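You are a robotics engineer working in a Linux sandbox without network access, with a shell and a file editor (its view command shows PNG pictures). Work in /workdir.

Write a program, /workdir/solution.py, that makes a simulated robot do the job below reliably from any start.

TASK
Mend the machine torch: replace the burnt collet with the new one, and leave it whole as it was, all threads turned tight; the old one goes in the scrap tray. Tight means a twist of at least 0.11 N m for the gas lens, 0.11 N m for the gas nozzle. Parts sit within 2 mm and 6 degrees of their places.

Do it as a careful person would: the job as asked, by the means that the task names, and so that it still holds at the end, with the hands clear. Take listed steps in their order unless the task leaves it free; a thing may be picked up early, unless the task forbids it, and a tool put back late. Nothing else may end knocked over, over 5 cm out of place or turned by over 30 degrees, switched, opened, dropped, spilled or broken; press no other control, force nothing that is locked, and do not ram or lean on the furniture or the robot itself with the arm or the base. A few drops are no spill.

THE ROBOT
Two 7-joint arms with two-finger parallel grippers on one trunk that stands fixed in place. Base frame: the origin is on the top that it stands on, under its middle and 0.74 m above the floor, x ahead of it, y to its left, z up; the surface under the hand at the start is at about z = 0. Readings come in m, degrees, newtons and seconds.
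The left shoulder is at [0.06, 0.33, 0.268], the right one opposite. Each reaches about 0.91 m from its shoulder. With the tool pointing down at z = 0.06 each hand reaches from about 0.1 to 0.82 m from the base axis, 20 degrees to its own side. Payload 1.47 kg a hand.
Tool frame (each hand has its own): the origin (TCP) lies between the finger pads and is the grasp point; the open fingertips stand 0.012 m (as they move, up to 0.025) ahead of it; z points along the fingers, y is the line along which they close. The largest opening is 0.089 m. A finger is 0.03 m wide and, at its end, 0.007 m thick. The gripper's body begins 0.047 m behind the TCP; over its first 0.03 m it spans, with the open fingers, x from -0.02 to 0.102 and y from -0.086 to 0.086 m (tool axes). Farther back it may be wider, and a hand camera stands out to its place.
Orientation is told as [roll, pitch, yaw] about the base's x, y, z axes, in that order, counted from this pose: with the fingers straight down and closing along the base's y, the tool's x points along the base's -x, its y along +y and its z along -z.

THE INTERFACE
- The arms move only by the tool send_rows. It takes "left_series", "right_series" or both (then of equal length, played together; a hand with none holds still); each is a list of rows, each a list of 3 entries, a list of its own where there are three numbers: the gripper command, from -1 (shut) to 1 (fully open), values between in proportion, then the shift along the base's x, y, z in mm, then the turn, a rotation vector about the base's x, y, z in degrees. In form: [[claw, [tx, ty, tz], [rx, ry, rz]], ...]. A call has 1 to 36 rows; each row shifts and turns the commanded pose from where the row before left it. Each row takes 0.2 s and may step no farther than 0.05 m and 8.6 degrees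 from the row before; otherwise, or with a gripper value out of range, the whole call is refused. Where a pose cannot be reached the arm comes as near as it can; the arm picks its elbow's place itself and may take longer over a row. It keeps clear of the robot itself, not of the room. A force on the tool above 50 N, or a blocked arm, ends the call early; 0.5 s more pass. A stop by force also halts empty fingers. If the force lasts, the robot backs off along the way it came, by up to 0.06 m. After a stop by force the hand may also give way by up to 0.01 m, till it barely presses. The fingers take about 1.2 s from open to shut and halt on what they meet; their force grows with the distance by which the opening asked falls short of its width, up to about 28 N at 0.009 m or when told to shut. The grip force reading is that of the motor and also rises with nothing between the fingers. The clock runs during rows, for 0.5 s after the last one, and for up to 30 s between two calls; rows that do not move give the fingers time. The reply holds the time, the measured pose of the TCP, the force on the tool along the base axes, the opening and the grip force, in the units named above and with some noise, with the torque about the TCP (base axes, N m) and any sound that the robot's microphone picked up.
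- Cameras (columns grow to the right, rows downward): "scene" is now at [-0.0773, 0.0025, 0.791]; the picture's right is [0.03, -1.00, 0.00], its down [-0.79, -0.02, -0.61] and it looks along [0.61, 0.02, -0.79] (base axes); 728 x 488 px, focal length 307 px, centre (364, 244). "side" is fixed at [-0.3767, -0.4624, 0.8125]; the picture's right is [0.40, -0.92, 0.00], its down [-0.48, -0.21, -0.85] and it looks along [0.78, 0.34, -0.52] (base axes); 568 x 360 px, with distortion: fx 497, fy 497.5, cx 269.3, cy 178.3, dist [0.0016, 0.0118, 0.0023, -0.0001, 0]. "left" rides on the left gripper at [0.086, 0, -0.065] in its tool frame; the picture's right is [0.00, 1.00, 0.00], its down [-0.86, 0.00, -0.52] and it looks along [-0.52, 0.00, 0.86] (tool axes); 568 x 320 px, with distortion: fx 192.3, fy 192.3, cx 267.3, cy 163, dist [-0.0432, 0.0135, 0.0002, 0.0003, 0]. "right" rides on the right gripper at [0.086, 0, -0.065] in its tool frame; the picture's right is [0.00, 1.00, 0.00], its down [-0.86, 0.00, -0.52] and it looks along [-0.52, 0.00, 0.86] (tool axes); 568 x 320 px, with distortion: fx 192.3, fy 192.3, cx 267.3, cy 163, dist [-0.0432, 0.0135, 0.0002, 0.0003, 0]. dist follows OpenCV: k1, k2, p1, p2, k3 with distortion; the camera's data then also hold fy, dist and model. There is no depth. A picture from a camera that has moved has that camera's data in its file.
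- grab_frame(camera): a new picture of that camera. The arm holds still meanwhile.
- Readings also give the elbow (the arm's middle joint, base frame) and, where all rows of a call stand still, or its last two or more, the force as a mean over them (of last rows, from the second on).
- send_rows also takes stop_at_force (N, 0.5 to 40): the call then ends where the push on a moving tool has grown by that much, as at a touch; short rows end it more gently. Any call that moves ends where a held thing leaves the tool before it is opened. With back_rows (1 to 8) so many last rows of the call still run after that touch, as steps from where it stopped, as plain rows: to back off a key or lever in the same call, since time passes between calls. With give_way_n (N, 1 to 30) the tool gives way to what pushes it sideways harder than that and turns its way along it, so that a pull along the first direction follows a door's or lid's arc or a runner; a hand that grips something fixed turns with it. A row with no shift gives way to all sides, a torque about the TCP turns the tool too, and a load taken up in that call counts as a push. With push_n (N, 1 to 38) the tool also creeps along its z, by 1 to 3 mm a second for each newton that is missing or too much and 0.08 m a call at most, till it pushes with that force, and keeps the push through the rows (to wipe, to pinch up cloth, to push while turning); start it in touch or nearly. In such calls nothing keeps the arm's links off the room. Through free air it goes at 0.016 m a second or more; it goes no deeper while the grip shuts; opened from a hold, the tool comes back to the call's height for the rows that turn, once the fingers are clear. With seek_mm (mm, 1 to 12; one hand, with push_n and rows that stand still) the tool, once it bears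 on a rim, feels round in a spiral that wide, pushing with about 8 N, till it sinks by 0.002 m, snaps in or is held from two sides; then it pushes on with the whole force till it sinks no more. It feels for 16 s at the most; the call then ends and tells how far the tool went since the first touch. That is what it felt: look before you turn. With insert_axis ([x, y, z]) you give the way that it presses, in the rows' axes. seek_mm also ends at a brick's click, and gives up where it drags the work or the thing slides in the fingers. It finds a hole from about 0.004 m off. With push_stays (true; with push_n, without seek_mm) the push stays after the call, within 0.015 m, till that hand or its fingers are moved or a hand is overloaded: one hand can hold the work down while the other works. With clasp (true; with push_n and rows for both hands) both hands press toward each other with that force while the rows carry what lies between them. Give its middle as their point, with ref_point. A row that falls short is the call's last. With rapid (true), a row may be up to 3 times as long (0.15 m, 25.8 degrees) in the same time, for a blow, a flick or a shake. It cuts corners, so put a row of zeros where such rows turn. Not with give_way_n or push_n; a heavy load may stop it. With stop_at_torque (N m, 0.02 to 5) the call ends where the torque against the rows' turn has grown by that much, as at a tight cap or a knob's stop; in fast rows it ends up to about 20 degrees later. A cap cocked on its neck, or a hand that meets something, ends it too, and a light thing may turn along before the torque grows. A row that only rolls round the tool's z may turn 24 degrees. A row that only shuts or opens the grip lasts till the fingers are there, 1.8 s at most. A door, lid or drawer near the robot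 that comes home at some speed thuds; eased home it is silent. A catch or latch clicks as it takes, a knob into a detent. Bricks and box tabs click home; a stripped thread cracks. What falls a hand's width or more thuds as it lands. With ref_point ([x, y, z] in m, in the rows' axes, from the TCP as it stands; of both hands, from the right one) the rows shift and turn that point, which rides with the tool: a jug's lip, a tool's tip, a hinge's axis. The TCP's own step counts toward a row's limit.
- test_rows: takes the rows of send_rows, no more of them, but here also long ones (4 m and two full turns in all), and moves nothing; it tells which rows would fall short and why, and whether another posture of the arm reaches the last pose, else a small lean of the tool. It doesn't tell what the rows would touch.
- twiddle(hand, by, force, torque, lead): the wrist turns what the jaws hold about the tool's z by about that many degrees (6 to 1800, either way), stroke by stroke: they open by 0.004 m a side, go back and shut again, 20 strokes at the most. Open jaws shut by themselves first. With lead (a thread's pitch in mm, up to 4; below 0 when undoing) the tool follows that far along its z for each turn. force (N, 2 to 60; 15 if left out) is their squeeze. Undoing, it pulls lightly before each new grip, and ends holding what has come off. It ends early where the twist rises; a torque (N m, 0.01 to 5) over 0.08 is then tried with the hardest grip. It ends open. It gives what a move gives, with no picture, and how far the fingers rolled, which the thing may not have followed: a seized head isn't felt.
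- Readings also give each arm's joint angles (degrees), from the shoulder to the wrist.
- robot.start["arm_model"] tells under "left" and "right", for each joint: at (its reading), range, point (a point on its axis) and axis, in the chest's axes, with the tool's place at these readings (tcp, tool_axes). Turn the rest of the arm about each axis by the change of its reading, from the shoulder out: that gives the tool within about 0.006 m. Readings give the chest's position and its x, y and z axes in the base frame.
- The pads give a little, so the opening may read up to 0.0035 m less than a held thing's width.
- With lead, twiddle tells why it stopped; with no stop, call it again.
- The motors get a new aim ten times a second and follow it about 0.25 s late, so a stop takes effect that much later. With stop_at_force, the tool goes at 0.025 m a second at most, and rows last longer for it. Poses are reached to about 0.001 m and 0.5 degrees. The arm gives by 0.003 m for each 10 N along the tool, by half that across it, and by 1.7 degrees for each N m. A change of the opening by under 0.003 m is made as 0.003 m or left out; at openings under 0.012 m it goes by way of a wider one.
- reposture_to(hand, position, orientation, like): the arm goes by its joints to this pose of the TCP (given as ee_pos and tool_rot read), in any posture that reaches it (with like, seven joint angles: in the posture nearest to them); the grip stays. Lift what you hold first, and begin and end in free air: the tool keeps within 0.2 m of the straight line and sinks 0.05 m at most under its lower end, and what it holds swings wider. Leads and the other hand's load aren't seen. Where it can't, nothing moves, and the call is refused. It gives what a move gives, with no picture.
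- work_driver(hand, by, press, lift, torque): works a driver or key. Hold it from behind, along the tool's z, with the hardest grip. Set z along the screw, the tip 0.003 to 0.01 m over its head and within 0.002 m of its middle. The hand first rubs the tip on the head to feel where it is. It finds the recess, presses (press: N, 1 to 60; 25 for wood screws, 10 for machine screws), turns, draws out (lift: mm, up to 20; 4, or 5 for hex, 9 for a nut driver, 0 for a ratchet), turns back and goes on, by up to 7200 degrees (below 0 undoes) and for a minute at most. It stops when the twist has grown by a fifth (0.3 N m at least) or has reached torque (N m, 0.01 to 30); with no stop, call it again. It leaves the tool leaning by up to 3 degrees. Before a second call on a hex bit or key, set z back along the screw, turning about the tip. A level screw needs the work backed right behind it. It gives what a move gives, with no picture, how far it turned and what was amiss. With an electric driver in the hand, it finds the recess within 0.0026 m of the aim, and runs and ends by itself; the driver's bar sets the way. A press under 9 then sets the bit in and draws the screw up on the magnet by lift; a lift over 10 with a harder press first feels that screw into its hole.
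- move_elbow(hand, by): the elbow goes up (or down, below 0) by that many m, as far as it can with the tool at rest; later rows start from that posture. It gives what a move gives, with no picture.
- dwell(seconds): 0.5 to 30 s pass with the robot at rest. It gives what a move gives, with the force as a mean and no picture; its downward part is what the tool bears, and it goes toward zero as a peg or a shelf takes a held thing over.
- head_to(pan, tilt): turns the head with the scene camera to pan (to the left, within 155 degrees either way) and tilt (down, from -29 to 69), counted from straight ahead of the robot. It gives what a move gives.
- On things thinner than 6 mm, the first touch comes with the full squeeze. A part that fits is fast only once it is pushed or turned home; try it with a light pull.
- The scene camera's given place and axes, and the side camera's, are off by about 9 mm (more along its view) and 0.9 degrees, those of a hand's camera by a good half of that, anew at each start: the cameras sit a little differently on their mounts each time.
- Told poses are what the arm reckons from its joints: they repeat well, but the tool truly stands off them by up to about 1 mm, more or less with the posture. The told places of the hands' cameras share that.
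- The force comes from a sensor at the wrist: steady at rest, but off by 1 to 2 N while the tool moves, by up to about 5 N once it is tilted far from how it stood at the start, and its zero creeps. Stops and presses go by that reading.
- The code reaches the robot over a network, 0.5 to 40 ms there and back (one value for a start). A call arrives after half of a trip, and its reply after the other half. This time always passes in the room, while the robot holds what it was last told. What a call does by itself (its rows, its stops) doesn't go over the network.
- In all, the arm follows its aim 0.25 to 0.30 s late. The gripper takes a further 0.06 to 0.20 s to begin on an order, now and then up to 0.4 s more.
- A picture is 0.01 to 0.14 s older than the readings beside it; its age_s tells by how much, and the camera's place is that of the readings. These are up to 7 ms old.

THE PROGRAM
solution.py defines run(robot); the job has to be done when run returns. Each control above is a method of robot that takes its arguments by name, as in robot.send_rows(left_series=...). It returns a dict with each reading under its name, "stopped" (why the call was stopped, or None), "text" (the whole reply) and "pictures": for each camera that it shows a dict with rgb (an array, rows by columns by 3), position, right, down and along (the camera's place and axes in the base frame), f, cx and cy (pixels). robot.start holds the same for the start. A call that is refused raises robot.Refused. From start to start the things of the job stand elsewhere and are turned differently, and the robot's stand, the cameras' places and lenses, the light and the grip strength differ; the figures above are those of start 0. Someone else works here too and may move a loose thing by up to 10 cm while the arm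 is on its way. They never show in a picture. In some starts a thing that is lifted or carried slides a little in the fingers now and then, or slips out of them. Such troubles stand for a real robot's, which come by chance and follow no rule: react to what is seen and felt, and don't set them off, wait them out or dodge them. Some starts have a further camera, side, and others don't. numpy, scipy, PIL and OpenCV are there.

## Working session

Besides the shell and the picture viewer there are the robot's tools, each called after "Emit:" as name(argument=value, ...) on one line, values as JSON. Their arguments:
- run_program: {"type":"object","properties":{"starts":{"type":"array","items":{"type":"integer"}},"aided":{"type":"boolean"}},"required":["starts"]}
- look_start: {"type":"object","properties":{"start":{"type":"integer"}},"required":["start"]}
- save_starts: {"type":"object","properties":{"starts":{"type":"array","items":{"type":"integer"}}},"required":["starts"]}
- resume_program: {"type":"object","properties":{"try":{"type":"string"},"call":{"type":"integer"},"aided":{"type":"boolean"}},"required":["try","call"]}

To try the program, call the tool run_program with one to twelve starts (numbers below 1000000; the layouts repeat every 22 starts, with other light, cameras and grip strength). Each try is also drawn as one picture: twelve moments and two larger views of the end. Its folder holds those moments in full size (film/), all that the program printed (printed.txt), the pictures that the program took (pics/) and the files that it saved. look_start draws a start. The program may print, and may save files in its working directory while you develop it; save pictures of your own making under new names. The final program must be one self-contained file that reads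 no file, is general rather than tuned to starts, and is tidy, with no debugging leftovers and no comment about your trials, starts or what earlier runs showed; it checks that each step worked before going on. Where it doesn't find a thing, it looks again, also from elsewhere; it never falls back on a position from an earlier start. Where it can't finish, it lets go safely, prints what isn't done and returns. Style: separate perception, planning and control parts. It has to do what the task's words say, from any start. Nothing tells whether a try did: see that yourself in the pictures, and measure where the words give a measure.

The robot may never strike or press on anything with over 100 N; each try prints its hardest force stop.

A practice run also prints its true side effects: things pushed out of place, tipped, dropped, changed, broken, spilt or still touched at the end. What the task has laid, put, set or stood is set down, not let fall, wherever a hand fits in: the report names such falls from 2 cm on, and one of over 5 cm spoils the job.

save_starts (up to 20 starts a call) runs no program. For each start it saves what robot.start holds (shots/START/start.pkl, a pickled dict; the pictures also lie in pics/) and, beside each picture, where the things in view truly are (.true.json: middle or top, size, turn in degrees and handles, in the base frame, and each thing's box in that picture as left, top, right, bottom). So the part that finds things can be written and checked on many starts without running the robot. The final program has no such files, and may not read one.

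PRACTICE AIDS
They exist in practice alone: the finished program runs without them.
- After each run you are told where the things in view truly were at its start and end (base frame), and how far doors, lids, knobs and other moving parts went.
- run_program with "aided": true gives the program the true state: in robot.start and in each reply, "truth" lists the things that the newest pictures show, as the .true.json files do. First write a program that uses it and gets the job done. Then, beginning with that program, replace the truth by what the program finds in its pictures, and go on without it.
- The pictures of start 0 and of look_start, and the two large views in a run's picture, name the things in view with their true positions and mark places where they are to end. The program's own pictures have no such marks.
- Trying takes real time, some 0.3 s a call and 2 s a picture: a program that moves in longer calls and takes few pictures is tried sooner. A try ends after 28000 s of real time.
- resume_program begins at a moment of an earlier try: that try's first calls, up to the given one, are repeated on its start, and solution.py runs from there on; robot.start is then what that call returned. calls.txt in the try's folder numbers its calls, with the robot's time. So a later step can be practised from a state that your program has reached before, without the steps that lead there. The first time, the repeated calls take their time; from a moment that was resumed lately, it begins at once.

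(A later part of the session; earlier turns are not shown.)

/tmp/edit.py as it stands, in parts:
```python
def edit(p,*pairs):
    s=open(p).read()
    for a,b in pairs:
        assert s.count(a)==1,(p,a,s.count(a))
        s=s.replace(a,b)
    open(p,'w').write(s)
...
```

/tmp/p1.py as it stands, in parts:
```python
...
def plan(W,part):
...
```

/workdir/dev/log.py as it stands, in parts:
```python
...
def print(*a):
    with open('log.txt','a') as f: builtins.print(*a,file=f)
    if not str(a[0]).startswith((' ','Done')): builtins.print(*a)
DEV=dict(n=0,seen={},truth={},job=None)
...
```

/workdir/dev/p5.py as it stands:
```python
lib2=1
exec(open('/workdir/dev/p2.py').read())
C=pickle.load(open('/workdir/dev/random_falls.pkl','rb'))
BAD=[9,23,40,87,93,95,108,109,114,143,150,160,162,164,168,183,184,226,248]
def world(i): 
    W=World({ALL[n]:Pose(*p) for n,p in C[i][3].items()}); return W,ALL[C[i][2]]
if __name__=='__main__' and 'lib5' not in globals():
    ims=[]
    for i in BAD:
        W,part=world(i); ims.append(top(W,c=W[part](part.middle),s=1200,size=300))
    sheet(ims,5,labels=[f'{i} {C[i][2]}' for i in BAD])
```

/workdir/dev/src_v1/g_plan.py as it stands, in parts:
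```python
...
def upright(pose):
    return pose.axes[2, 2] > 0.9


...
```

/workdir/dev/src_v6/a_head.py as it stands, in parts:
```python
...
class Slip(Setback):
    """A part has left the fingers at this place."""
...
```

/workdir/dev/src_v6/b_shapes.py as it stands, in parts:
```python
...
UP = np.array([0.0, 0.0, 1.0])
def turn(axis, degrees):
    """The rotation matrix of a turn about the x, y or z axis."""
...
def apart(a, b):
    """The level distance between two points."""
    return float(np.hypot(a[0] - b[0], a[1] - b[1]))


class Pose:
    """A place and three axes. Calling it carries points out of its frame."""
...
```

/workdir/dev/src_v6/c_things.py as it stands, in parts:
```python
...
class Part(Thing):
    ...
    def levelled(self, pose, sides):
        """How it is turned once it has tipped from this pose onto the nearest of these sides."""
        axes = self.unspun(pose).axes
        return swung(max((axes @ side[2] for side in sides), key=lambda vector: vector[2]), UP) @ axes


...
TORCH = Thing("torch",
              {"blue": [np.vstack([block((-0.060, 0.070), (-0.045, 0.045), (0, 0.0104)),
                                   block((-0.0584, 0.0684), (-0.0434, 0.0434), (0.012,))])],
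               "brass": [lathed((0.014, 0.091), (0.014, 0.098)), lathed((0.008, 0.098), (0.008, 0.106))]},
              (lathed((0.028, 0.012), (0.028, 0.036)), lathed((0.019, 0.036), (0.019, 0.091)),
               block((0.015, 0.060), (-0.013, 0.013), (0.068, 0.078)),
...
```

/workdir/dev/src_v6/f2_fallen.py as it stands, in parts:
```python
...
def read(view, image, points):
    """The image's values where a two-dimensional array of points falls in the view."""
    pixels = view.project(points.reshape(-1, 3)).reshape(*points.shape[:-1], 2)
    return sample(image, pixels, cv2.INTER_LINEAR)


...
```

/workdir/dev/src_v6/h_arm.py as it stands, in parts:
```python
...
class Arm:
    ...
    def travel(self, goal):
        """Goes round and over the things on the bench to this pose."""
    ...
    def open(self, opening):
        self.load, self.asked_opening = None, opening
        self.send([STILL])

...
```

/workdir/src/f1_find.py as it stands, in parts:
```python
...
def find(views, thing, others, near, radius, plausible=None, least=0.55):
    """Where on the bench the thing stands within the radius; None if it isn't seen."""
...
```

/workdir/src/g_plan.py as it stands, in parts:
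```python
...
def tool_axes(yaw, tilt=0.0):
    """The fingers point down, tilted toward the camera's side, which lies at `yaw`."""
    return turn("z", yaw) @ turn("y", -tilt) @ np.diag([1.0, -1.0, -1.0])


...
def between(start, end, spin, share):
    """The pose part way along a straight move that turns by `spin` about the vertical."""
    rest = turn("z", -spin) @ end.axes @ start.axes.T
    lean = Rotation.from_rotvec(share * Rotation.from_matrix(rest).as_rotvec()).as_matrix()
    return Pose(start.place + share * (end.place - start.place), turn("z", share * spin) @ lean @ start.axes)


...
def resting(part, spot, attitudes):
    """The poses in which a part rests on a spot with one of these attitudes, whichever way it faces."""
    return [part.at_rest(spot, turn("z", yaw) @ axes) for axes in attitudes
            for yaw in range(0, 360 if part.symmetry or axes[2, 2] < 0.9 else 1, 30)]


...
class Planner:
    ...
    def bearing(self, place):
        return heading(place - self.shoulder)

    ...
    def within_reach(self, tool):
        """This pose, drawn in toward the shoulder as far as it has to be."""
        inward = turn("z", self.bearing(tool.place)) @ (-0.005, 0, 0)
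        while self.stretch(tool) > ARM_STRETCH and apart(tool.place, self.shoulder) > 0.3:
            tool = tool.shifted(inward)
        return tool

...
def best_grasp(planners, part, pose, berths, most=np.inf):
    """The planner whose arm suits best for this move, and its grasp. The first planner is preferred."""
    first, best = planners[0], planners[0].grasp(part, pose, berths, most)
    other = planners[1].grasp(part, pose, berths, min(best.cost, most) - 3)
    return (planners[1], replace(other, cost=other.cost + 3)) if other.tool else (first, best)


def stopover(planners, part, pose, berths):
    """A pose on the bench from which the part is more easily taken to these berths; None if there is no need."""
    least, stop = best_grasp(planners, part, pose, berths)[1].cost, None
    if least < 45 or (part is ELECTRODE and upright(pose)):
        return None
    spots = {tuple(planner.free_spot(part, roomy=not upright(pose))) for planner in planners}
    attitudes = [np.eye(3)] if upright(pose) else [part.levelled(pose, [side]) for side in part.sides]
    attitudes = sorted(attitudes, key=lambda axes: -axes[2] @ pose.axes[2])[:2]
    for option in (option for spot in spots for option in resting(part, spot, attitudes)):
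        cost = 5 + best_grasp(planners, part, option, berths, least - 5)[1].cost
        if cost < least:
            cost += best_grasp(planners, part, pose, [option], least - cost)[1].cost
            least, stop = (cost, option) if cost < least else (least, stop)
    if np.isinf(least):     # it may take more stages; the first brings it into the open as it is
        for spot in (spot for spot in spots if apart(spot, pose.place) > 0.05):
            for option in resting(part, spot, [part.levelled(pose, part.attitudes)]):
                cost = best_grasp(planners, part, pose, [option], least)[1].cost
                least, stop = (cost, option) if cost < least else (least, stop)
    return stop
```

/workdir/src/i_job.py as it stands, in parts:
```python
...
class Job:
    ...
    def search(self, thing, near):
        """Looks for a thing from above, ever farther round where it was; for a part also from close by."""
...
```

View /tmp/m.png

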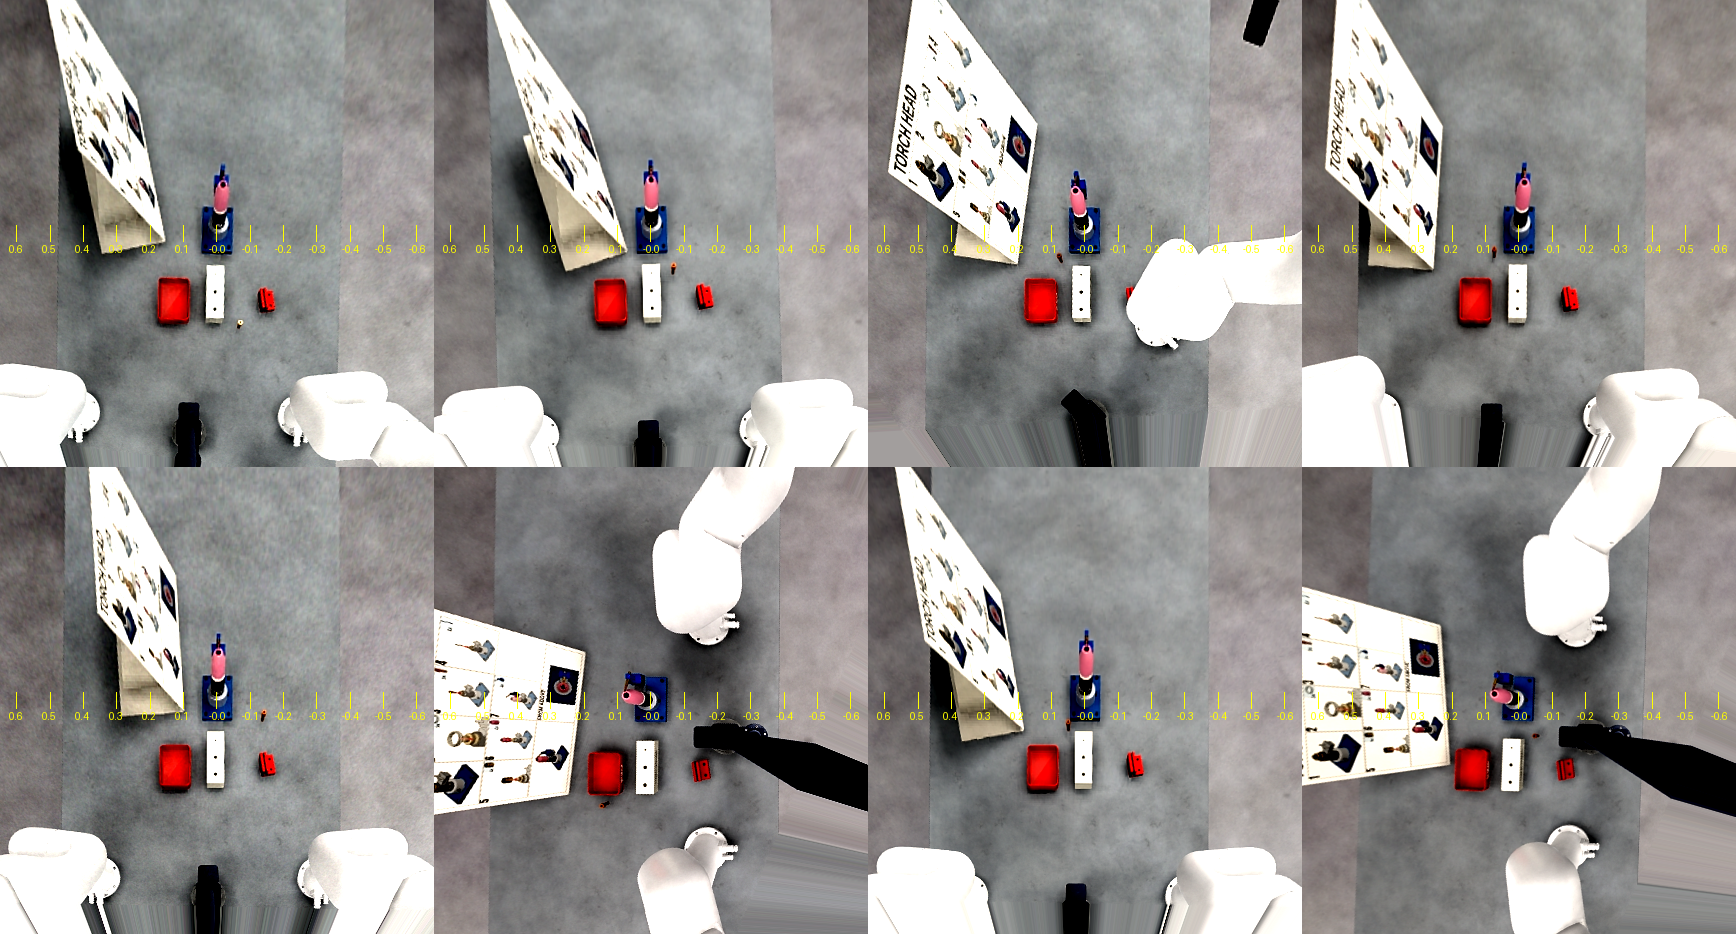

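```bash
cd /workdir; python3 - <<'EOF'
import re,glob,numpy as np
for f in sorted(glob.glob('/workdir/runs/02[1-9]_start*/log.txt')):
    L=open(f).read().split('\n')
    for i,l in enumerate(L):
        if 'has left the fingers' in l and not any(x.startswith('DROP') for x in L[max(i-6,0):i]):
            prev=[x for x in L[max(0,i-4):i] if ' p [' in x]
            if not prev: continue
            p=prev[-1]; 
            fp=next((x for x in L[i:] if 'find_part True' in x),'')
            print(f[14:26],l[24:40],'|',' '.join(p.split()[1:3]),re.search(r' p (\[[^]]*\])',p).group(1),'|',re.sub(r'ERR.*','',fp[fp.find(' at ')+4:]))
EOF
```

```text
023_start401 wire guide has l | carry/travel/follow 17 [0.3458, -0.1009, 0.2173] | 
024_start509 wire guide has l | go/follow/send2 19 [0.528, -0.1085, 0.1173] | 
025_start520 ft the fingers | feel/follow/send2 12 [0.2248, -0.0998, 0.1731] | 
025_start523 ft the fingers | feel/follow/send2 11 [0.5131, 0.2661, 0.1745] | 
025_start524 eft the fingers | go/follow/send2 2 [0.599, -0.0243, 0.2076] | 
025_start526 left the fingers | go/follow/send2 7 [0.6705, -0.0851, 0.2065] | 
027_start501 electrode has le | go/follow/send2 2 [0.4174, 0.1596, 0.1005] | 
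027_start502 electrode has le | feel/follow/send2 4 [0.5148, 0.0124, 0.0401] | [ 0.5013 -0.0021  0.002 ] yaw 44.2 lean 90.0 
027_start504 electrode has le | feel/follow/send2 4 [0.5645, -0.056, 0.0327] | [ 0.5672 -0.0596  0.002 ] yaw -34.3 lean 90.0 
027_start510 electrode has le | feel/follow/send2 16 [0.2345, -0.1175, 0.0869] | [ 0.3355 -0.1719  0.002 ] yaw 167.9 lean 90.0 
027_start510 burnt collet has | feel/follow/send2 7 [0.65, -0.0747, 0.1522] | [ 0.6497 -0.0752  0.086 ] yaw -1.0 lean 0.0 
027_start510 ew collet has le | go/follow/send2 21 [0.37, -0.0514, 0.1018] | 
028_start600 electrode has le | travel/go/follow 12 [0.6507, -0.0243, 0.2076] | [ 0.5368 -0.0016  0.002 ] yaw -47.3 lean 90.0 
028_start600 electrode has le | travel/go/follow 31 [0.2887, -0.2195, 0.1198] | [ 0.275  -0.2012  0.002 ] yaw -49.8 lean 90.0 
028_start601 gas lens has lef | pick/feel/follow 12 [0.5992, -0.0755, 0.1759] | 
028_start602 wire guide has l | travel/go/follow 13 [0.6445, -0.1397, 0.206] | [ 0.6626 -0.202   0.0126] yaw 92.2 lean 88.0 
028_start603 burnt collet has | travel/go/follow 14 [0.3693, -0.2268, 0.1657] | [ 0.4057 -0.1678  0.0042] yaw -129.5 lean 84.0 
028_start603 gas nozzle has l | move/go/follow 2 [0.3924, -0.5275, 0.0685] | [ 0.3954 -0.5275  0.    ] yaw 6.2 lean 0.0 
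028_start605 gas lens has lef | travel/go/follow 21 [0.5063, -0.1368, 0.2028] | [ 0.6003 -0.2194  0.011 ] yaw 109.6 lean 90.0 
028_start605 gas lens has lef | put/feel/follow 16 [0.2005, -0.0858, 0.0829] | [ 0.1881 -0.1918  0.011 ] yaw 82.6 lean 90.0 
028_start606 gas lens has lef | pick/feel/follow 12 [0.5998, -0.0748, 0.1879] | 
029_start601 wire guide has l | travel/go/follow 15 [0.5986, -0.2353, 0.1499] | [ 0.5271 -0.4309  0.018 ] yaw 63.0 lean 90.0 
029_start601 wire guide has l | travel/go/follow 16 [0.5906, -0.2394, 0.2023] | [ 0.6422 -0.296   0.018 ] yaw 106.2 lean 90.0 
029_start615 burnt collet has | pick/feel/follow 7 [0.5991, -0.0251, 0.1558] | [ 0.5996 -0.0258  0.086 ] yaw -0.6 lean 0.0 
029_start616 electrode has le | travel/go/follow 13 [0.4664, -0.0709, 0.2102] | [ 0.4609 -0.0705  0.0061] yaw -0.7 lean 5.3 
029_start617 electrode has le | pick/feel/follow 8 [0.5086, -0.0713, 0.1028] | [ 0.5094 -0.0703  0.006 ] yaw 0.3 lean 0.2 
029_start618 gas lens has lef | put/feel/follow 16 [0.3472, -0.2802, 0.0597] | [ 0.2814 -0.2816  0.026 ] yaw 116.3 lean 180.0 
029_start618 electrode has le | move/go/follow 2 [0.2284, 0.0386, 0.1204] | [0.2289 0.0396 0.006 ] yaw -89.7 lean 0.2 
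029_start618 electrode has le | pick/feel/follow 8 [0.229, 0.0407, 0.1024] | [0.2287 0.0391 0.006 ] yaw -89.9 lean 0.0 
```

```bash
cd /workdir; cat > /tmp/e8.py <<'EOF'
exec(open('/workdir/dev/edit.py').read())
between('/workdir/src/g_plan.py','    if np.isinf(least):     # it may','    return stop','''    if np.isinf(least):     # it may take more stages: first into the open as it is, then off its head
        for spot in spots:
            far, headlong = apart(spot, pose.place) > 0.05, pose.axes[2, 2] < -0.9
            for option in resting(part, spot, [part.levelled(pose, part.attitudes)] if far else attitudes * headlong):
                cost = best_grasp(planners, part, pose, [option], least)[1].cost
                least, stop = (cost, option) if cost < least else (least, stop)
''')
edit('/workdir/src/g_plan.py',("attitudes * headlong):","attitudes * int(headlong)):"))
EOF
python3 /tmp/e8.py
cat > dev/drop2.py <<'EOF'

# ---- development only: let parts fall beside the torch, to practise the recovery
_carry=Job.carry
def carry(self,part,destination):
    if 'rng' not in DEV:
        DEV['rng']=np.random.default_rng(int(abs(self.world[TORCH].place[0]*1e7))%100000)
        DEV['plan']=set(DEV['rng'].choice(DROPS,NDROPS,replace=False).tolist()); print('plan',sorted(DEV['plan']))
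    k=10-len(self.steps); arm=self.arm; rng=DEV['rng']
    if k in DEV['plan'] and upright(arm.tool*arm.grip):
        DEV['plan'].discard(k)
        r=rng.uniform(0.035,0.07); spot=self.world[TORCH](turn('z',rng.uniform(0,360))@(r,0,0))
        tool=arm.planner.within_reach(Pose(spot+0.2*UP,tool_axes(arm.planner.bearing(spot)+np.clip(arm.swing,-100,100))))
        arm.travel(tool); arm.load=None
        print('DROP',part.name,(arm.tool*arm.grip).place)
        arm.open(arm.opening+0.012); arm.open(0.0)
        raise Slip(part,arm.tool.place)
    return _carry(self,part,destination)
Job.carry=carry
_dis=Job.dislodge
def dislodge(self,part):
    print('SHOVE',part.name,self.world[part](part.middle)); return _dis(self,part)
Job.dislodge=dislodge
DROPS,NDROPS=list(range(10)),3
EOF
cat > /tmp/a.py <<'EOF'
lib5=1
exec(open('/workdir/dev/p5.py').read())
W,part=world(9)
for _ in range(2): print(plan(W,part))
EOF
python3 /tmp/a.py;  OMP_NUM_THREADS=1 python3 dev/p3.py | head -22 | tr '\n' ';' | sed 's/missing \[[^]]*\]//g'; dev/build.sh dev/log.py dev/drop2.py
```

```text
(False, ' | r stop cost 2 tilt 0>0 open 42 tips 7.0 | r stop cost 35 tilt 55>35 open 42 tips 7.9 | r stop cost 2 tilt 0>0 open 42 tips 5.0 109.9s')
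(True, ' | r dest cost 37 tilt 55>35 open 42 tips 2.6 0.7s')
0 r  0 0 0 0 1 1 0 0 0 0;1 r  0 0 0 0 0 1 0 0 0 0;2 r  0 0 0 0 1 1 0 0 0 0;3 r  1/10 0 0 0 0 0 0 0 0 1/10;4 r  0 0 0 0 0 0 0 0 0 0;5 r  0 0 0 0 0 1 0 0 0 0;6 r  1/10 0 0 0 0 1/10 0 0 0 1/10;7 r  0 0 0 0 0 0 0 0 0 0;8 r  1/10 0 0 0 0 1 0 0 0 1/10;9 r  0 0 0 0 0 1 0 0 0 0;10 r  0 0 0 0 0 2 0 0 0 0;11 r  0 0 0 0 1 3/10 0 0 0 0;12 r  0 0 0 0 0 1 0 0 0 0;13 r  0 0 0 0 0 0 0 0 0 0;14 r  0 0 0 0 1 0 0 0 0 0;15 l  0 0 0 1 0 0 0;16 r  1/10 0 0 0 0 5*/10 1 0 0 1/10;17 l  0 0 0 0 0 1 0 0 0 0;18 r  0 0 0 0 0 0 0 0 0 0;19 r  0 0 0 0 0 2 0 0 0 0;20 r  1/10 0 0 0 0 2 0 0 0 1/10;21 r  0 0 0 0 0 0 0 0 0 0;Traceback (most recent call last):
  File "/workdir/dev/p3.py", line 29, in <module>
    for t in p.imap(flow,range(40)): print(t,flush=True)
                                     ~~~~~^^^^^^^^^^^^^^
BrokenPipeError: [Errno 32] Broken pipe
Exception ignored on flushing sys.stdout:
BrokenPipeError: [Errno 32] Broken pipe
```

Emit:
run_program(starts=[700,701,702,703,704,705,706,707,708,709], aided=true)

```text
start 700: the program ran to its end; ended at 1121 s after 510 calls; force stops 0; side effects: none; picture: runs/030_start700/film.png
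truly, at the start (base frame, m): insulator ring middle [0.6, -0.025, 0.088], turned 0.0 degrees; new collet middle [0.542, -0.162, 0.016], turned 90.0 degrees; wire guide middle [0.634, -0.025, 0.12], turned 0.0 degrees; gas nozzle middle [0.6, -0.025, 0.118], turned 0.0 degrees; scrap top [0.39, 0.1, 0.004], turned 0.0 degrees; slotted block middle [0.4, -0.175, 0.014], turned 9.0 degrees; spares holder middle [0.41, -0.02, 0.015], turned 0.0 degrees; scrap tray middle [0.39, 0.1, 0.013], turned 0.0 degrees
truly, at the end (base frame, m): insulator ring middle [0.6, -0.025, 0.088], turned 0.0 degrees; new collet middle [0.6, -0.025, 0.102], turned 8.0 degrees; pointed tungsten electrode middle [0.6, -0.025, 0.118], turned 14.0 degrees; wire guide middle [0.634, -0.025, 0.12], turned 0.0 degrees; gas nozzle middle [0.6, -0.025, 0.118], turned -7.0 degrees; scrap top [0.39, 0.1, 0.004], turned 0.0 degrees
plan [4, 5, 9]
DROP burnt collet [ 0.573  -0.0871  0.1527]
Trying again, since the burnt collet has left the fingers.
DROP new collet [ 0.567  -0.0104  0.1532]
Trying again, since the new collet has left the fingers.
Trying again, since the new collet has left the fingers.
DROP wire guide [ 0.5425 -0.0178  0.1654]
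Trying again, since the wire guide has left the fingers.

start 701: the program ran to its end; ended at 369 s after 178 calls; force stops 0; side effects: none; picture: runs/030_start701/film.png
truly, at the start (base frame, m): insulator ring middle [0.225, -0.1, 0.088], turned -90.0 degrees; new collet middle [0.351, 0.199, 0.016], turned -153.0 degrees; wire guide middle [0.225, -0.134, 0.12], turned -90.0 degrees; gas lens middle [0.225, -0.1, 0.112], turned -90.0 degrees; gas nozzle middle [0.225, -0.1, 0.118], turned -90.0 degrees; scrap top [0.35, 0.11, 0.004], turned -90.0 degrees; leaflet middle [0.538, -0.045, 0.133], turned -96.0 degrees; scrap tray middle [0.35, 0.11, 0.013], turned -90.0 degrees; spares holder middle [0.23, 0.09, 0.015], turned -90.0 degrees
truly, at the end (base frame, m): insulator ring middle [0.225, -0.1, 0.088], turned -90.0 degrees; new collet middle [0.351, 0.199, 0.016], turned -153.0 degrees; wire guide middle [0.081, -0.215, 0.035], turned -166.0 degrees; gas nozzle middle [0.225, -0.1, 0.118], turned -90.0 degrees; scrap top [0.35, 0.11, 0.004], turned -90.0 degrees; slotted block middle [0.075, 0.1, 0.014], turned -81.0 degrees; spares holder middle [0.23, 0.09, 0.015], turned -90.0 degrees
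plan [0, 3, 9]
DROP wire guide [ 0.1651 -0.1308  0.1655]
Trying again, since the wire guide has left the fingers.
Trying again, since the arm has fallen short.
Trying again, since the arm has fallen short.
Trying again, since the arm has fallen short.
Trying again, since the arm has fallen short.
Trying again, since the arm has fallen short.
Trying again, since the arm has fallen short.
Trying again, since the arm has fallen short.
Trying again, since the arm has fallen short.
Trying again, since the arm has fallen short.
Trying again, since the arm has fallen short.
Trying again, since the arm has fallen short.
Stopped, since the wire guide could not be moved.
While withdrawing: the arm has fallen short.
While withdrawing: the arm has fallen short.
Not done: take the wire guide off.
Not done: unscrew the gas nozzle.
Not done: unscrew the gas lens.
Not done: pull the electrode out.
Not done: put the burnt collet in the scrap tray.
Not done: fit the new collet.
Not done: fit the electrode.
Not done: screw the gas lens on.
Not done: screw the gas nozzle on.
Not done: fit the wire guide.

start 702: the program ran to its end; ended at 1253 s after 588 calls; force stops 0; side effects: none; picture: runs/030_start702/film.png
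truly, at the start (base frame, m): insulator ring middle [0.65, -0.025, 0.088], turned 0.0 degrees; new collet middle [0.564, 0.025, 0.016], turned -105.0 degrees; wire guide middle [0.684, -0.025, 0.12], turned 0.0 degrees; gas nozzle middle [0.65, -0.025, 0.118], turned 0.0 degrees; scrap top [0.44, 0.1, 0.004], turned 0.0 degrees; scrap tray middle [0.44, 0.1, 0.013], turned 0.0 degrees; slotted block middle [0.45, -0.175, 0.014], turned 9.0 degrees; spares holder middle [0.46, -0.02, 0.015], turned 0.0 degrees
truly, at the end (base frame, m): new collet middle [0.65, -0.025, 0.102], turned -105.0 degrees; pointed tungsten electrode middle [0.65, -0.025, 0.118], turned 40.0 degrees; wire guide middle [0.684, -0.025, 0.12], turned 0.0 degrees; gas lens middle [0.65, -0.025, 0.112], turned 4.0 degrees; gas nozzle middle [0.65, -0.025, 0.118], turned 9.0 degrees; burnt collet middle [0.44, 0.1, 0.02], turned 65.0 degrees; scrap top [0.44, 0.1, 0.004], turned 0.0 degrees
plan [0, 6, 9]
DROP wire guide [ 0.6807 -0.065   0.1651]
Trying again, since the wire guide has left the fingers.
DROP electrode [0.6422 0.0212 0.1357]
Trying again, since the electrode has left the fingers.
Trying again, since the electrode has not gone home.
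DROP wire guide [ 0.631  -0.0657  0.1654]
Trying again, since the wire guide has left the fingers.

start 703: the program ran to its end; ended at 1366 s after 631 calls; force stops 0; side effects: none; picture: runs/030_start703/film.png
truly, at the start (base frame, m): insulator ring middle [0.6, -0.025, 0.088], turned 0.0 degrees; new collet middle [0.472, -0.122, 0.016], turned -47.0 degrees; wire guide middle [0.634, -0.025, 0.12], turned 0.0 degrees; gas nozzle middle [0.6, -0.025, 0.118], turned 0.0 degrees; scrap top [0.39, 0.1, 0.004], turned 0.0 degrees; slotted block middle [0.4, -0.175, 0.014], turned 9.0 degrees; spares holder middle [0.41, -0.02, 0.015], turned 0.0 degrees; scrap tray middle [0.39, 0.1, 0.013], turned 0.0 degrees; leaflet middle [0.625, 0.282, 0.133], turned -7.0 degrees
truly, at the end (base frame, m): insulator ring middle [0.6, -0.025, 0.088], turned 0.0 degrees; new collet middle [0.6, -0.025, 0.102], turned -37.0 degrees; pointed tungsten electrode middle [0.6, -0.025, 0.118], turned -136.0 degrees; wire guide middle [0.634, -0.025, 0.12], turned 0.0 degrees; gas lens middle [0.6, -0.025, 0.112], turned -150.0 degrees; gas nozzle middle [0.6, -0.025, 0.118], turned 3.0 degrees; burnt collet middle [0.389, 0.1, 0.02], turned 61.0 degrees; scrap top [0.39, 0.1, 0.004], turned 0.0 degrees
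plan [0, 2, 6]
DROP wire guide [0.5825 0.0328 0.1656]
Trying again, since the wire guide has left the fingers.
Trying again, since the gas nozzle has stuck.
DROP gas lens [ 0.5794 -0.0541  0.17  ]
Trying again, since the gas lens has left the fingers.
DROP electrode [ 0.6436 -0.0651  0.1354]
Trying again, since the electrode has left the fingers.
SHOVE electrode [ 0.6073 -0.0645  0.014 ]
Trying again, since the electrode had to be pushed into the open.
Trying again, since the electrode has not gone home.

start 704: the program ran to its end; ended at 632 s after 240 calls; force stops 0; side effects: none; picture: runs/030_start704/film.png
truly, at the start (base frame, m): insulator ring middle [0.6, -0.075, 0.088], turned 0.0 degrees; new collet middle [0.429, -0.155, 0.016], turned -41.0 degrees; wire guide middle [0.634, -0.075, 0.12], turned 0.0 degrees; gas nozzle middle [0.6, -0.075, 0.118], turned 0.0 degrees; scrap top [0.39, 0.05, 0.004], turned 0.0 degrees; slotted block middle [0.4, -0.225, 0.014], turned 9.0 degrees; scrap tray middle [0.39, 0.05, 0.013], turned 0.0 degrees; leaflet middle [0.598, 0.224, 0.133], turned 1.0 degrees; spares holder middle [0.41, -0.07, 0.015], turned 0.0 degrees
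truly, at the end (base frame, m): insulator ring middle [0.6, -0.075, 0.088], turned 0.0 degrees; new collet middle [0.429, -0.155, 0.016], turned -41.0 degrees; wire guide middle [0.614, -0.076, 0.128], turned 3.0 degrees; gas nozzle middle [0.6, -0.075, 0.118], turned 0.0 degrees; scrap top [0.39, 0.05, 0.004], turned 0.0 degrees
Trying again, since the wire guide has left the fingers.
Stopped, since the wire guide is nowhere to be seen.
Not done: take the wire guide off.
Not done: unscrew the gas nozzle.
Not done: unscrew the gas lens.
Not done: pull the electrode out.
Not done: put the burnt collet in the scrap tray.
Not done: fit the new collet.
Not done: fit the electrode.
Not done: screw the gas lens on.
Not done: screw the gas nozzle on.
Not done: fit the wire guide.

start 705: the program ran to its end; ended at 1448 s after 643 calls; force stops 0; side effects: none; picture: runs/030_start705/film.png
truly, at the start (base frame, m): insulator ring middle [0.65, -0.075, 0.088], turned 0.0 degrees; new collet middle [0.554, 0.008, 0.016], turned -46.0 degrees; wire guide middle [0.684, -0.075, 0.12], turned 0.0 degrees; gas nozzle middle [0.65, -0.075, 0.118], turned 0.0 degrees; scrap top [0.44, 0.05, 0.004], turned 0.0 degrees; slotted block middle [0.45, -0.225, 0.014], turned 9.0 degrees; spares holder middle [0.46, -0.07, 0.015], turned 0.0 degrees; scrap tray middle [0.44, 0.05, 0.013], turned 0.0 degrees
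truly, at the end (base frame, m): new collet middle [0.65, -0.074, 0.102], turned -42.0 degrees; wire guide middle [0.598, 0.037, 0.012], turned 134.0 degrees; gas nozzle middle [0.65, -0.075, 0.118], turned 11.0 degrees; burnt collet middle [0.439, 0.05, 0.02], turned 59.0 degrees; scrap top [0.44, 0.05, 0.004], turned 0.0 degrees
plan [2, 3, 9]
DROP gas lens [ 0.5963 -0.0943  0.1689]
Trying again, since the gas lens has left the fingers.
DROP electrode [ 0.6299 -0.0347  0.135 ]
Trying again, since the electrode has left the fingers.
Trying again, since the electrode has not gone home.
DROP wire guide [ 0.6097 -0.0527  0.1652]
Trying again, since the wire guide has left the fingers.
Stopped, since the wire guide is nowhere to be seen.
Not done: fit the wire guide.

start 706: the program ran to its end; ended at 393 s after 181 calls; force stops 0; side effects: none; picture: runs/030_start706/film.png
truly, at the start (base frame, m): insulator ring middle [0.225, -0.1, 0.088], turned -90.0 degrees; new collet middle [0.165, 0.004, 0.016], turned -131.0 degrees; pointed tungsten electrode middle [0.225, -0.1, 0.118], turned -90.0 degrees; wire guide middle [0.225, -0.134, 0.12], turned -90.0 degrees; gas lens middle [0.225, -0.1, 0.112], turned -90.0 degrees; gas nozzle middle [0.225, -0.1, 0.118], turned -90.0 degrees; scrap top [0.35, 0.11, 0.004], turned -90.0 degrees; scrap tray middle [0.35, 0.11, 0.013], turned -90.0 degrees; leaflet middle [0.542, -0.099, 0.133], turned -84.0 degrees; spares holder middle [0.23, 0.09, 0.015], turned -90.0 degrees
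truly, at the end (base frame, m): insulator ring middle [0.225, -0.1, 0.088], turned -90.0 degrees; new collet middle [0.165, 0.004, 0.016], turned -131.0 degrees; wire guide middle [0.054, -0.09, 0.018], turned 70.0 degrees; gas nozzle middle [0.225, -0.1, 0.118], turned -90.0 degrees; scrap top [0.35, 0.11, 0.004], turned -90.0 degrees; slotted block middle [0.075, 0.1, 0.014], turned -81.0 degrees
plan [0, 1, 4]
DROP wire guide [ 0.17   -0.1353  0.1658]
Trying again, since the wire guide has left the fingers.
Trying again, since the arm has fallen short.
Trying again, since the arm has fallen short.
Trying again, since the arm has fallen short.
Trying again, since the arm has fallen short.
Trying again, since the arm has fallen short.
Trying again, since the arm has fallen short.
Trying again, since the arm has fallen short.
Trying again, since the arm has fallen short.
Trying again, since the arm has fallen short.
Trying again, since the arm has fallen short.
Trying again, since the arm has fallen short.
Stopped, since the wire guide could not be moved.
While withdrawing: the arm has fallen short.
While withdrawing: the arm has fallen short.
Not done: take the wire guide off.
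Not done: unscrew the gas nozzle.
Not done: unscrew the gas lens.
Not done: pull the electrode out.
Not done: put the burnt collet in the scrap tray.
Not done: fit the new collet.
Not done: fit the electrode.
Not done: screw the gas lens on.
Not done: screw the gas nozzle on.
Not done: fit the wire guide.

start 707: the program ran to its end; ended at 1379 s after 645 calls; force stops 1, the hardest at 54 N; side effects: none; picture: runs/030_start707/film.png
truly, at the start (base frame, m): insulator ring middle [0.65, -0.025, 0.088], turned 0.0 degrees; new collet middle [0.608, 0.09, 0.016], turned -17.0 degrees; wire guide middle [0.684, -0.025, 0.12], turned 0.0 degrees; gas nozzle middle [0.65, -0.025, 0.118], turned 0.0 degrees; scrap top [0.44, 0.1, 0.004], turned 0.0 degrees; slotted block middle [0.45, -0.175, 0.014], turned 9.0 degrees; spares holder middle [0.46, -0.02, 0.015], turned 0.0 degrees; scrap tray middle [0.44, 0.1, 0.013], turned 0.0 degrees
truly, at the end (base frame, m): insulator ring middle [0.65, -0.025, 0.088], turned 0.0 degrees; new collet middle [0.65, -0.025, 0.102], turned 83.0 degrees; wire guide middle [0.683, -0.025, 0.12], turned 0.0 degrees; gas nozzle middle [0.65, -0.025, 0.118], turned -140.0 degrees; scrap top [0.443, 0.095, 0.004], turned 0.0 degrees
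plan [0, 1, 4]
DROP wire guide [0.6346 0.0283 0.1641]
Trying again, since the wire guide has left the fingers.
DROP gas nozzle [ 0.674  -0.0394  0.1641]
Trying again, since the gas nozzle has left the fingers.
DROP burnt collet [ 0.6757 -0.0467  0.1532]
Trying again, since the burnt collet has left the fingers.
Trying again, since the burnt collet has left the fingers.
Trying again, since the burnt collet has left the fingers.
Trying again, since the fingers have missed the new collet.

start 708: the program ran to its end; ended at 1427 s after 628 calls; force stops 0; side effects: none; picture: runs/030_start708/film.png
truly, at the start (base frame, m): insulator ring middle [0.65, -0.075, 0.088], turned 0.0 degrees; new collet middle [0.614, 0.036, 0.016], turned -58.0 degrees; wire guide middle [0.684, -0.075, 0.12], turned 0.0 degrees; gas nozzle middle [0.65, -0.075, 0.118], turned 0.0 degrees; scrap top [0.44, 0.05, 0.004], turned 0.0 degrees; slotted block middle [0.45, -0.225, 0.014], turned 9.0 degrees; spares holder middle [0.46, -0.07, 0.015], turned 0.0 degrees; scrap tray middle [0.44, 0.05, 0.013], turned 0.0 degrees
truly, at the end (base frame, m): new collet middle [0.65, -0.075, 0.102], turned -37.0 degrees; wire guide middle [0.684, -0.075, 0.12], turned 0.0 degrees; gas nozzle middle [0.65, -0.075, 0.118], turned 92.0 degrees; burnt collet middle [0.41, 0.05, 0.009], turned 89.0 degrees; scrap top [0.425, 0.049, 0.004], turned 2.0 degrees
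plan [1, 3, 8]
Trying again, since the gas nozzle has left the fingers.
DROP gas nozzle [ 0.622  -0.1069  0.1648]
Trying again, since the gas nozzle has left the fingers.
DROP electrode [ 0.6247 -0.1126  0.1358]
Trying again, since the electrode has left the fingers.
Trying again, since the electrode is not where it was.
Trying again, since a finger has met something by the electrode.
DROP gas nozzle [ 0.6753 -0.043   0.1634]
Trying again, since the gas nozzle has left the fingers.
SHOVE gas nozzle [0.5802 0.1137 0.018 ]
Trying again, since the gas nozzle had to be pushed into the open.

start 709: the program ran to its end; ended at 739 s after 359 calls; force stops 0; side effects: none; picture: runs/030_start709/film.png
truly, at the start (base frame, m): insulator ring middle [0.225, -0.1, 0.088], turned -90.0 degrees; new collet middle [0.104, -0.02, 0.016], turned -130.0 degrees; pointed tungsten electrode middle [0.225, -0.1, 0.118], turned -90.0 degrees; wire guide middle [0.225, -0.134, 0.12], turned -90.0 degrees; gas nozzle middle [0.225, -0.1, 0.118], turned -90.0 degrees; scrap top [0.35, 0.11, 0.004], turned -90.0 degrees; leaflet middle [0.538, -0.236, 0.133], turned -93.0 degrees; scrap tray middle [0.35, 0.11, 0.013], turned -90.0 degrees; spares holder middle [0.23, 0.09, 0.015], turned -90.0 degrees
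truly, at the end (base frame, m): insulator ring middle [0.225, -0.1, 0.088], turned -90.0 degrees; new collet middle [0.051, -0.115, 0.005], turned -83.0 degrees; wire guide middle [0.372, -0.088, 0.035], turned -120.0 degrees; gas lens middle [0.284, -0.5, 0.013], turned 72.0 degrees; gas nozzle middle [0.346, -0.279, 0.027], turned -98.0 degrees; burnt collet middle [0.35, 0.109, 0.009], turned -179.0 degrees; scrap top [0.35, 0.112, 0.004], turned -92.0 degrees; slotted block middle [0.075, 0.1, 0.014], turned -81.0 degrees; spares holder middle [0.23, 0.09, 0.015], turned -90.0 degrees
plan [2, 4, 5]
DROP gas lens [ 0.2606 -0.0419  0.1689]
Trying again, since the gas lens has left the fingers.
DROP burnt collet [ 0.2602 -0.0399  0.1537]
Trying again, since the burnt collet has left the fingers.
DROP new collet [ 0.1802 -0.1222  0.1483]
Trying again, since the new collet has left the fingers.
Trying again, since the arm has fallen short.
Trying again, since the arm has fallen short.
Trying again, since the arm has fallen short.
Trying again, since the arm has fallen short.
Trying again, since the arm has fallen short.
Trying again, since the arm has fallen short.
Trying again, since the arm has fallen short.
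Trying again, since the arm has fallen short.
Trying again, since the arm has fallen short.
Trying again, since the arm has fallen short.
Trying again, since the arm has fallen short.
Stopped, since the new collet could not be moved.
While withdrawing: the arm has fallen short.
While withdrawing: the arm has fallen short.
Not done: fit the new collet.
Not done: fit the electrode.
Not done: screw the gas lens on.
Not done: screw the gas nozzle on.
Not done: fit the wire guide.
```

```bash
cd /workdir; for s in 701 706 709; do echo == $s; grep -B7 -A7 -m1 "fallen short" runs/030_start$s/log.txt | cut -c1-420; done
```

```text
== 701
   * find_part False wire guide cpu 0.0
      l travel/go/follow 38 t 345.2 p [-0.1485, 0.163, 0.2297] e [ 0.  -0.2 -0.3] r [-0.1, 0.0, -36.5] F [-0.1, 0.0, 0.0] Tz 0.01 w 0.0887 j [114, -45, 22, 151, 16, 72, -91] 
   v062 left look_at
      l travel/go/follow 17 t 348.2 p [-0.1362, 0.0507, 0.253] e [0. 0. 0.] r [0.2, -0.1, 36.2] F [-0.2, 0.0, 0.0] Tz 0.01 w 0.0887 j [85, -31, 32, 137, 17, 71, -34] left hand out of reach, approached as far as the arm can: row 12 (row 12: the arm would meet the robot's body; short by 0.01 m and 6.0 degrees)
      l travel/go/follow 4 t 348.9 p [-0.1362, 0.0509, 0.253] e [0. 0. 0.] r [0.2, -0.1, 36.2] F [-0.3, -0.1, 0.0] Tz 0.0 w 0.0887 j [85, -31, 32, 137, 17, 71, -34] left hand out of reach, approached as far as the arm can: row 1 (row 1: the arm would meet the robot's body; short by 0.012 m and 7.0 degrees)
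      l travel/go/follow 36 t 350.1 p [-0.1289, 0.0629, 0.2558] e [0. 0. 0.] r [0.2, -0.1, 31.6] F [-0.4, 0.0, 0.0] Tz 0.02 w 0.0887 j [87, -34, 30, 138, 17, 72, -39] left hand out of reach, approached as far as the arm can: row 3 (row 3: the arm would meet the robot's body; short by 0.008 m and 3.0 degrees)
      l travel/go/follow 18 t 350.8 p [-0.129, 0.0627, 0.2558] e [0. 0. 0.] r [0.2, -0.1, 31.7] F [-0.4, -0.1, -0.1] Tz 0.01 w 0.0887 j [87, -34, 30, 138, 17, 72, -39] left hand out of reach, approached as far as the arm can: row 1 (row 1: the arm would meet the robot's body; short by 0.04 m and 7.0 degrees)
Trying again, since the arm has fallen short.
      l move/go/follow 3 t 351.6 p [-0.129, 0.0627, 0.2558] e [0. 0. 0.] r [0.2, -0.1, 31.7] F [-0.3, -0.3, 0.1] Tz 0.02 w 0.0887 j [87, -34, 30, 138, 17, 72, -39] left hand out of reach, approached as far as the arm can: row 1 (row 1: the arm would meet the robot's body; short by 0.025 m and 0.0 degrees)
      l move/go/follow 3 t 352.3 p [-0.129, 0.0627, 0.2558] e [0. 0. 0.] r [0.2, -0.1, 31.7] F [-0.4, -0.1, -0.1] Tz 0.01 w 0.0887 j [87, -34, 30, 138, 17, 72, -39] left hand out of reach, approached as far as the arm can: row 1 (row 1: the arm would meet the robot's body; short by 0.025 m and 0.0 degrees)
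Trying again, since the arm has fallen short.
      l move/go/follow 3 t 353.0 p [-0.129, 0.0627, 0.2558] e [0. 0. 0.] r [0.2, -0.1, 31.7] F [-0.4, -0.2, 0.0] Tz 0.02 w 0.0887 j [87, -34, 30, 138, 17, 72, -39] left hand out of reach, approached as far as the arm can: row 1 (row 1: the arm would meet the robot's body; short by 0.025 m and 0.0 degrees)
      l move/go/follow 3 t 353.8 p [-0.129, 0.0627, 0.2558] e [0. 0. 0.] r [0.2, -0.1, 31.7] F [-0.3, -0.4, -0.2] Tz 0.01 w 0.0887 j [87, -34, 30, 138, 17, 72, -39] left hand out of reach, approached as far as the arm can: row 1 (row 1: the arm would meet the robot's body; short by 0.025 m and 0.0 degrees)
Trying again, since the arm has fallen short.
      l move/go/follow 3 t 354.5 p [-0.129, 0.0627, 0.2558] e [0. 0. 0.] r [0.2, -0.1, 31.7] F [-0.4, 0.0, -0.2] Tz 0.0 w 0.0887 j [87, -34, 30, 138, 17, 72, -39] left hand out of reach, approached as far as the arm can: row 1 (row 1: the arm would meet the robot's body; short by 0.025 m and 0.0 degrees)
== 706
   v034 right look_at
      r travel/go/follow 29 t 205.7 p [-0.0182, -0.1424, 0.112] e [-0.6  0.2 -0. ] r [-0.1, 0.0, 22.2] F [0.3, 0.1, 0.6] Tz -0.01 w 0.0121 j [118, -52, -7, 176, -7, 55, -84] 
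   v035 right look_at
   * find_part True wire guide at [ 0.0913 -0.0902  0.018 ] yaw 69.7 lean 90.0 ERR [0.2 0.1 0. ] tyaw 70.0 ttilt 90 cpu 6.7
      r pick/approach/open 1 t 224.0 p [-0.0182, -0.1424, 0.112] e [-0.6  0.2 -0. ] r [-0.1, 0.0, 22.2] F [0.2, 0.2, 0.4] Tz 0.0 w 0.044 j [118, -52, -7, 176, -7, 55, -84] 
      r travel/go/follow 33 t 227.7 p [0.0216, -0.1186, 0.1098] e [0. 0. 0.] r [-0.1, 0.0, -70.7] F [-0.3, 0.2, 0.2] Tz 0.0 w 0.044 j [93, -47, 8, 174, 7, 52, -14] right hand out of reach, approached as far as the arm can: row 15 (row 15: the arm would meet the robot's body; short by 0.004 m and 8.0 degrees)
      r travel/go/follow 18 t 228.4 p [0.0216, -0.1186, 0.1097] e [0. 0. 0.] r [-0.1, 0.0, -70.7] F [-0.3, 0.3, 0.3] Tz -0.01 w 0.044 j [93, -47, 8, 175, 7, 52, -14] right hand out of reach, approached as far as the arm can: row 1 (row 1: the arm would meet the robot's body; short by 0.004 m and 8.0 degrees)
Trying again, since the arm has fallen short.
      r move/go/follow 3 t 229.5 p [0.0221, -0.1191, 0.1603] e [ 0.5 -0.5  0.6] r [-0.1, 0.1, -70.7] F [-0.1, 0.3, 0.4] Tz -0.01 w 0.044 j [94, -53, 6, 168, 5, 64, -14] 
      r travel/go/follow 21 t 234.3 p [0.1804, -0.1102, 0.2304] e [ 0.3 -0.4  0.4] r [0.1, 0.2, 167.7] F [0.2, 0.5, 0.1] Tz -0.01 w 0.044 j [45, -47, 12, 153, 9, 73, 63] 
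   v036 right look_at
      r travel/go/follow 9 t 236.8 p [0.0979, -0.0899, 0.1363] e [ 0.5 -0.8  0.8] r [-0.1, 0.1, 170.6] F [0.3, 0.4, 0.1] Tz -0.01 w 0.044 j [56, -45, 27, 166, 22, 57, 72] 
   v037 right look_at
      r travel/go/follow 12 t 239.8 p [0.326, -0.1548, 0.2301] e [ 0.4 -0.2  0.1] r [0.1, -0.2, 135.0] F [0.2, 0.6, 0.1] Tz -0.01 w 0.044 j [26, -30, 5, 144, 3, 65, 75] 
   v038 right look_at
== 709
   v073 right look_at
      r travel/go/follow 29 t 705.9 p [-0.0077, -0.1287, 0.1122] e [ 0.1 -0.3  0.2] r [0.1, -0.1, 18.4] F [0.3, -0.2, -0.5] Tz 0.01 w 0.012 j [134, -53, -31, 173, -29, 59, -67] 
   v074 right look_at
   * find_part True new collet at [ 0.0668 -0.1176  0.0042] yaw 173.2 lean 84.0 ERR [ 0.5 -0.8  0.8] tyaw -83.0 ttilt 85 cpu 6.4
      r pick/approach/open 1 t 714.4 p [-0.0077, -0.1287, 0.1122] e [ 0.1 -0.3  0.2] r [0.1, -0.1, 18.4] F [0.3, -0.1, -0.8] Tz 0.01 w 0.0329 j [134, -53, -31, 173, -29, 59, -67] 
      r travel/go/follow 40 t 719.5 p [0.0084, -0.1224, 0.1105] e [ 0.   0.3 -0.3] r [6.6, -4.1, -64.5] F [0.3, -0.3, -0.6] Tz 0.01 w 0.0329 j [118, -43, -10, 172, -16, 55, 6] 
      r travel/go/follow 17 t 720.2 p [0.0096, -0.1222, 0.1105] e [0. 0. 0.] r [7.3, -3.4, -67.1] F [0.2, -0.2, -0.3] Tz 0.0 w 0.0329 j [118, -43, -9, 172, -16, 55, 8] right hand out of reach, approached as far as the arm can: row 1 (row 1: the arm would meet the robot's body; short by 0.001 m and 5.0 degrees)
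Trying again, since the arm has fallen short.
      r move/go/follow 3 t 721.0 p [0.0097, -0.1221, 0.1127] e [0. 0. 0.] r [7.3, -3.4, -67.1] F [0.1, 0.1, -0.5] Tz 0.0 w 0.0329 j [118, -44, -9, 172, -16, 56, 8] right hand out of reach, approached as far as the arm can: row 1 (row 1: the arm would meet the robot's body; short by 0.023 m and 0.0 degrees)
      r move/go/follow 3 t 721.8 p [0.0097, -0.1221, 0.1126] e [0. 0. 0.] r [7.3, -3.5, -67.1] F [-0.1, -0.1, -0.4] Tz 0.0 w 0.0329 j [118, -44, -9, 172, -16, 56, 8] right hand out of reach, approached as far as the arm can: row 1 (row 1: the arm would meet the robot's body; short by 0.024 m and 0.0 degrees)
Trying again, since the arm has fallen short.
      r move/go/follow 3 t 722.5 p [0.0097, -0.1221, 0.1126] e [0. 0. 0.] r [7.3, -3.4, -67.1] F [0.2, 0.1, -0.4] Tz 0.0 w 0.0329 j [118, -44, -9, 172, -16, 56, 8] right hand out of reach, approached as far as the arm can: row 1 (row 1: the arm would meet the robot's body; short by 0.025 m and 0.0 degrees)
      r move/go/follow 3 t 723.3 p [0.0097, -0.1221, 0.1126] e [0. 0. 0.] r [7.3, -3.5, -67.1] F [0.0, 0.1, -0.5] Tz 0.0 w 0.0329 j [118, -44, -9, 172, -16, 56, 8] right hand out of reach, approached as far as the arm can: row 1 (row 1: the arm would meet the robot's body; short by 0.025 m and 0.0 degrees)
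Trying again, since the arm has fallen short.
      r move/go/follow 3 t 724.0 p [0.0097, -0.1221, 0.1126] e [0. 0. 0.] r [7.3, -3.5, -67.1] F [0.2, 0.1, -0.4] Tz 0.0 w 0.0329 j [118, -44, -9, 172, -16, 56, 8] right hand out of reach, approached as far as the arm can: row 1 (row 1: the arm would meet the robot's body; short by 0.025 m and 0.0 degrees)
```

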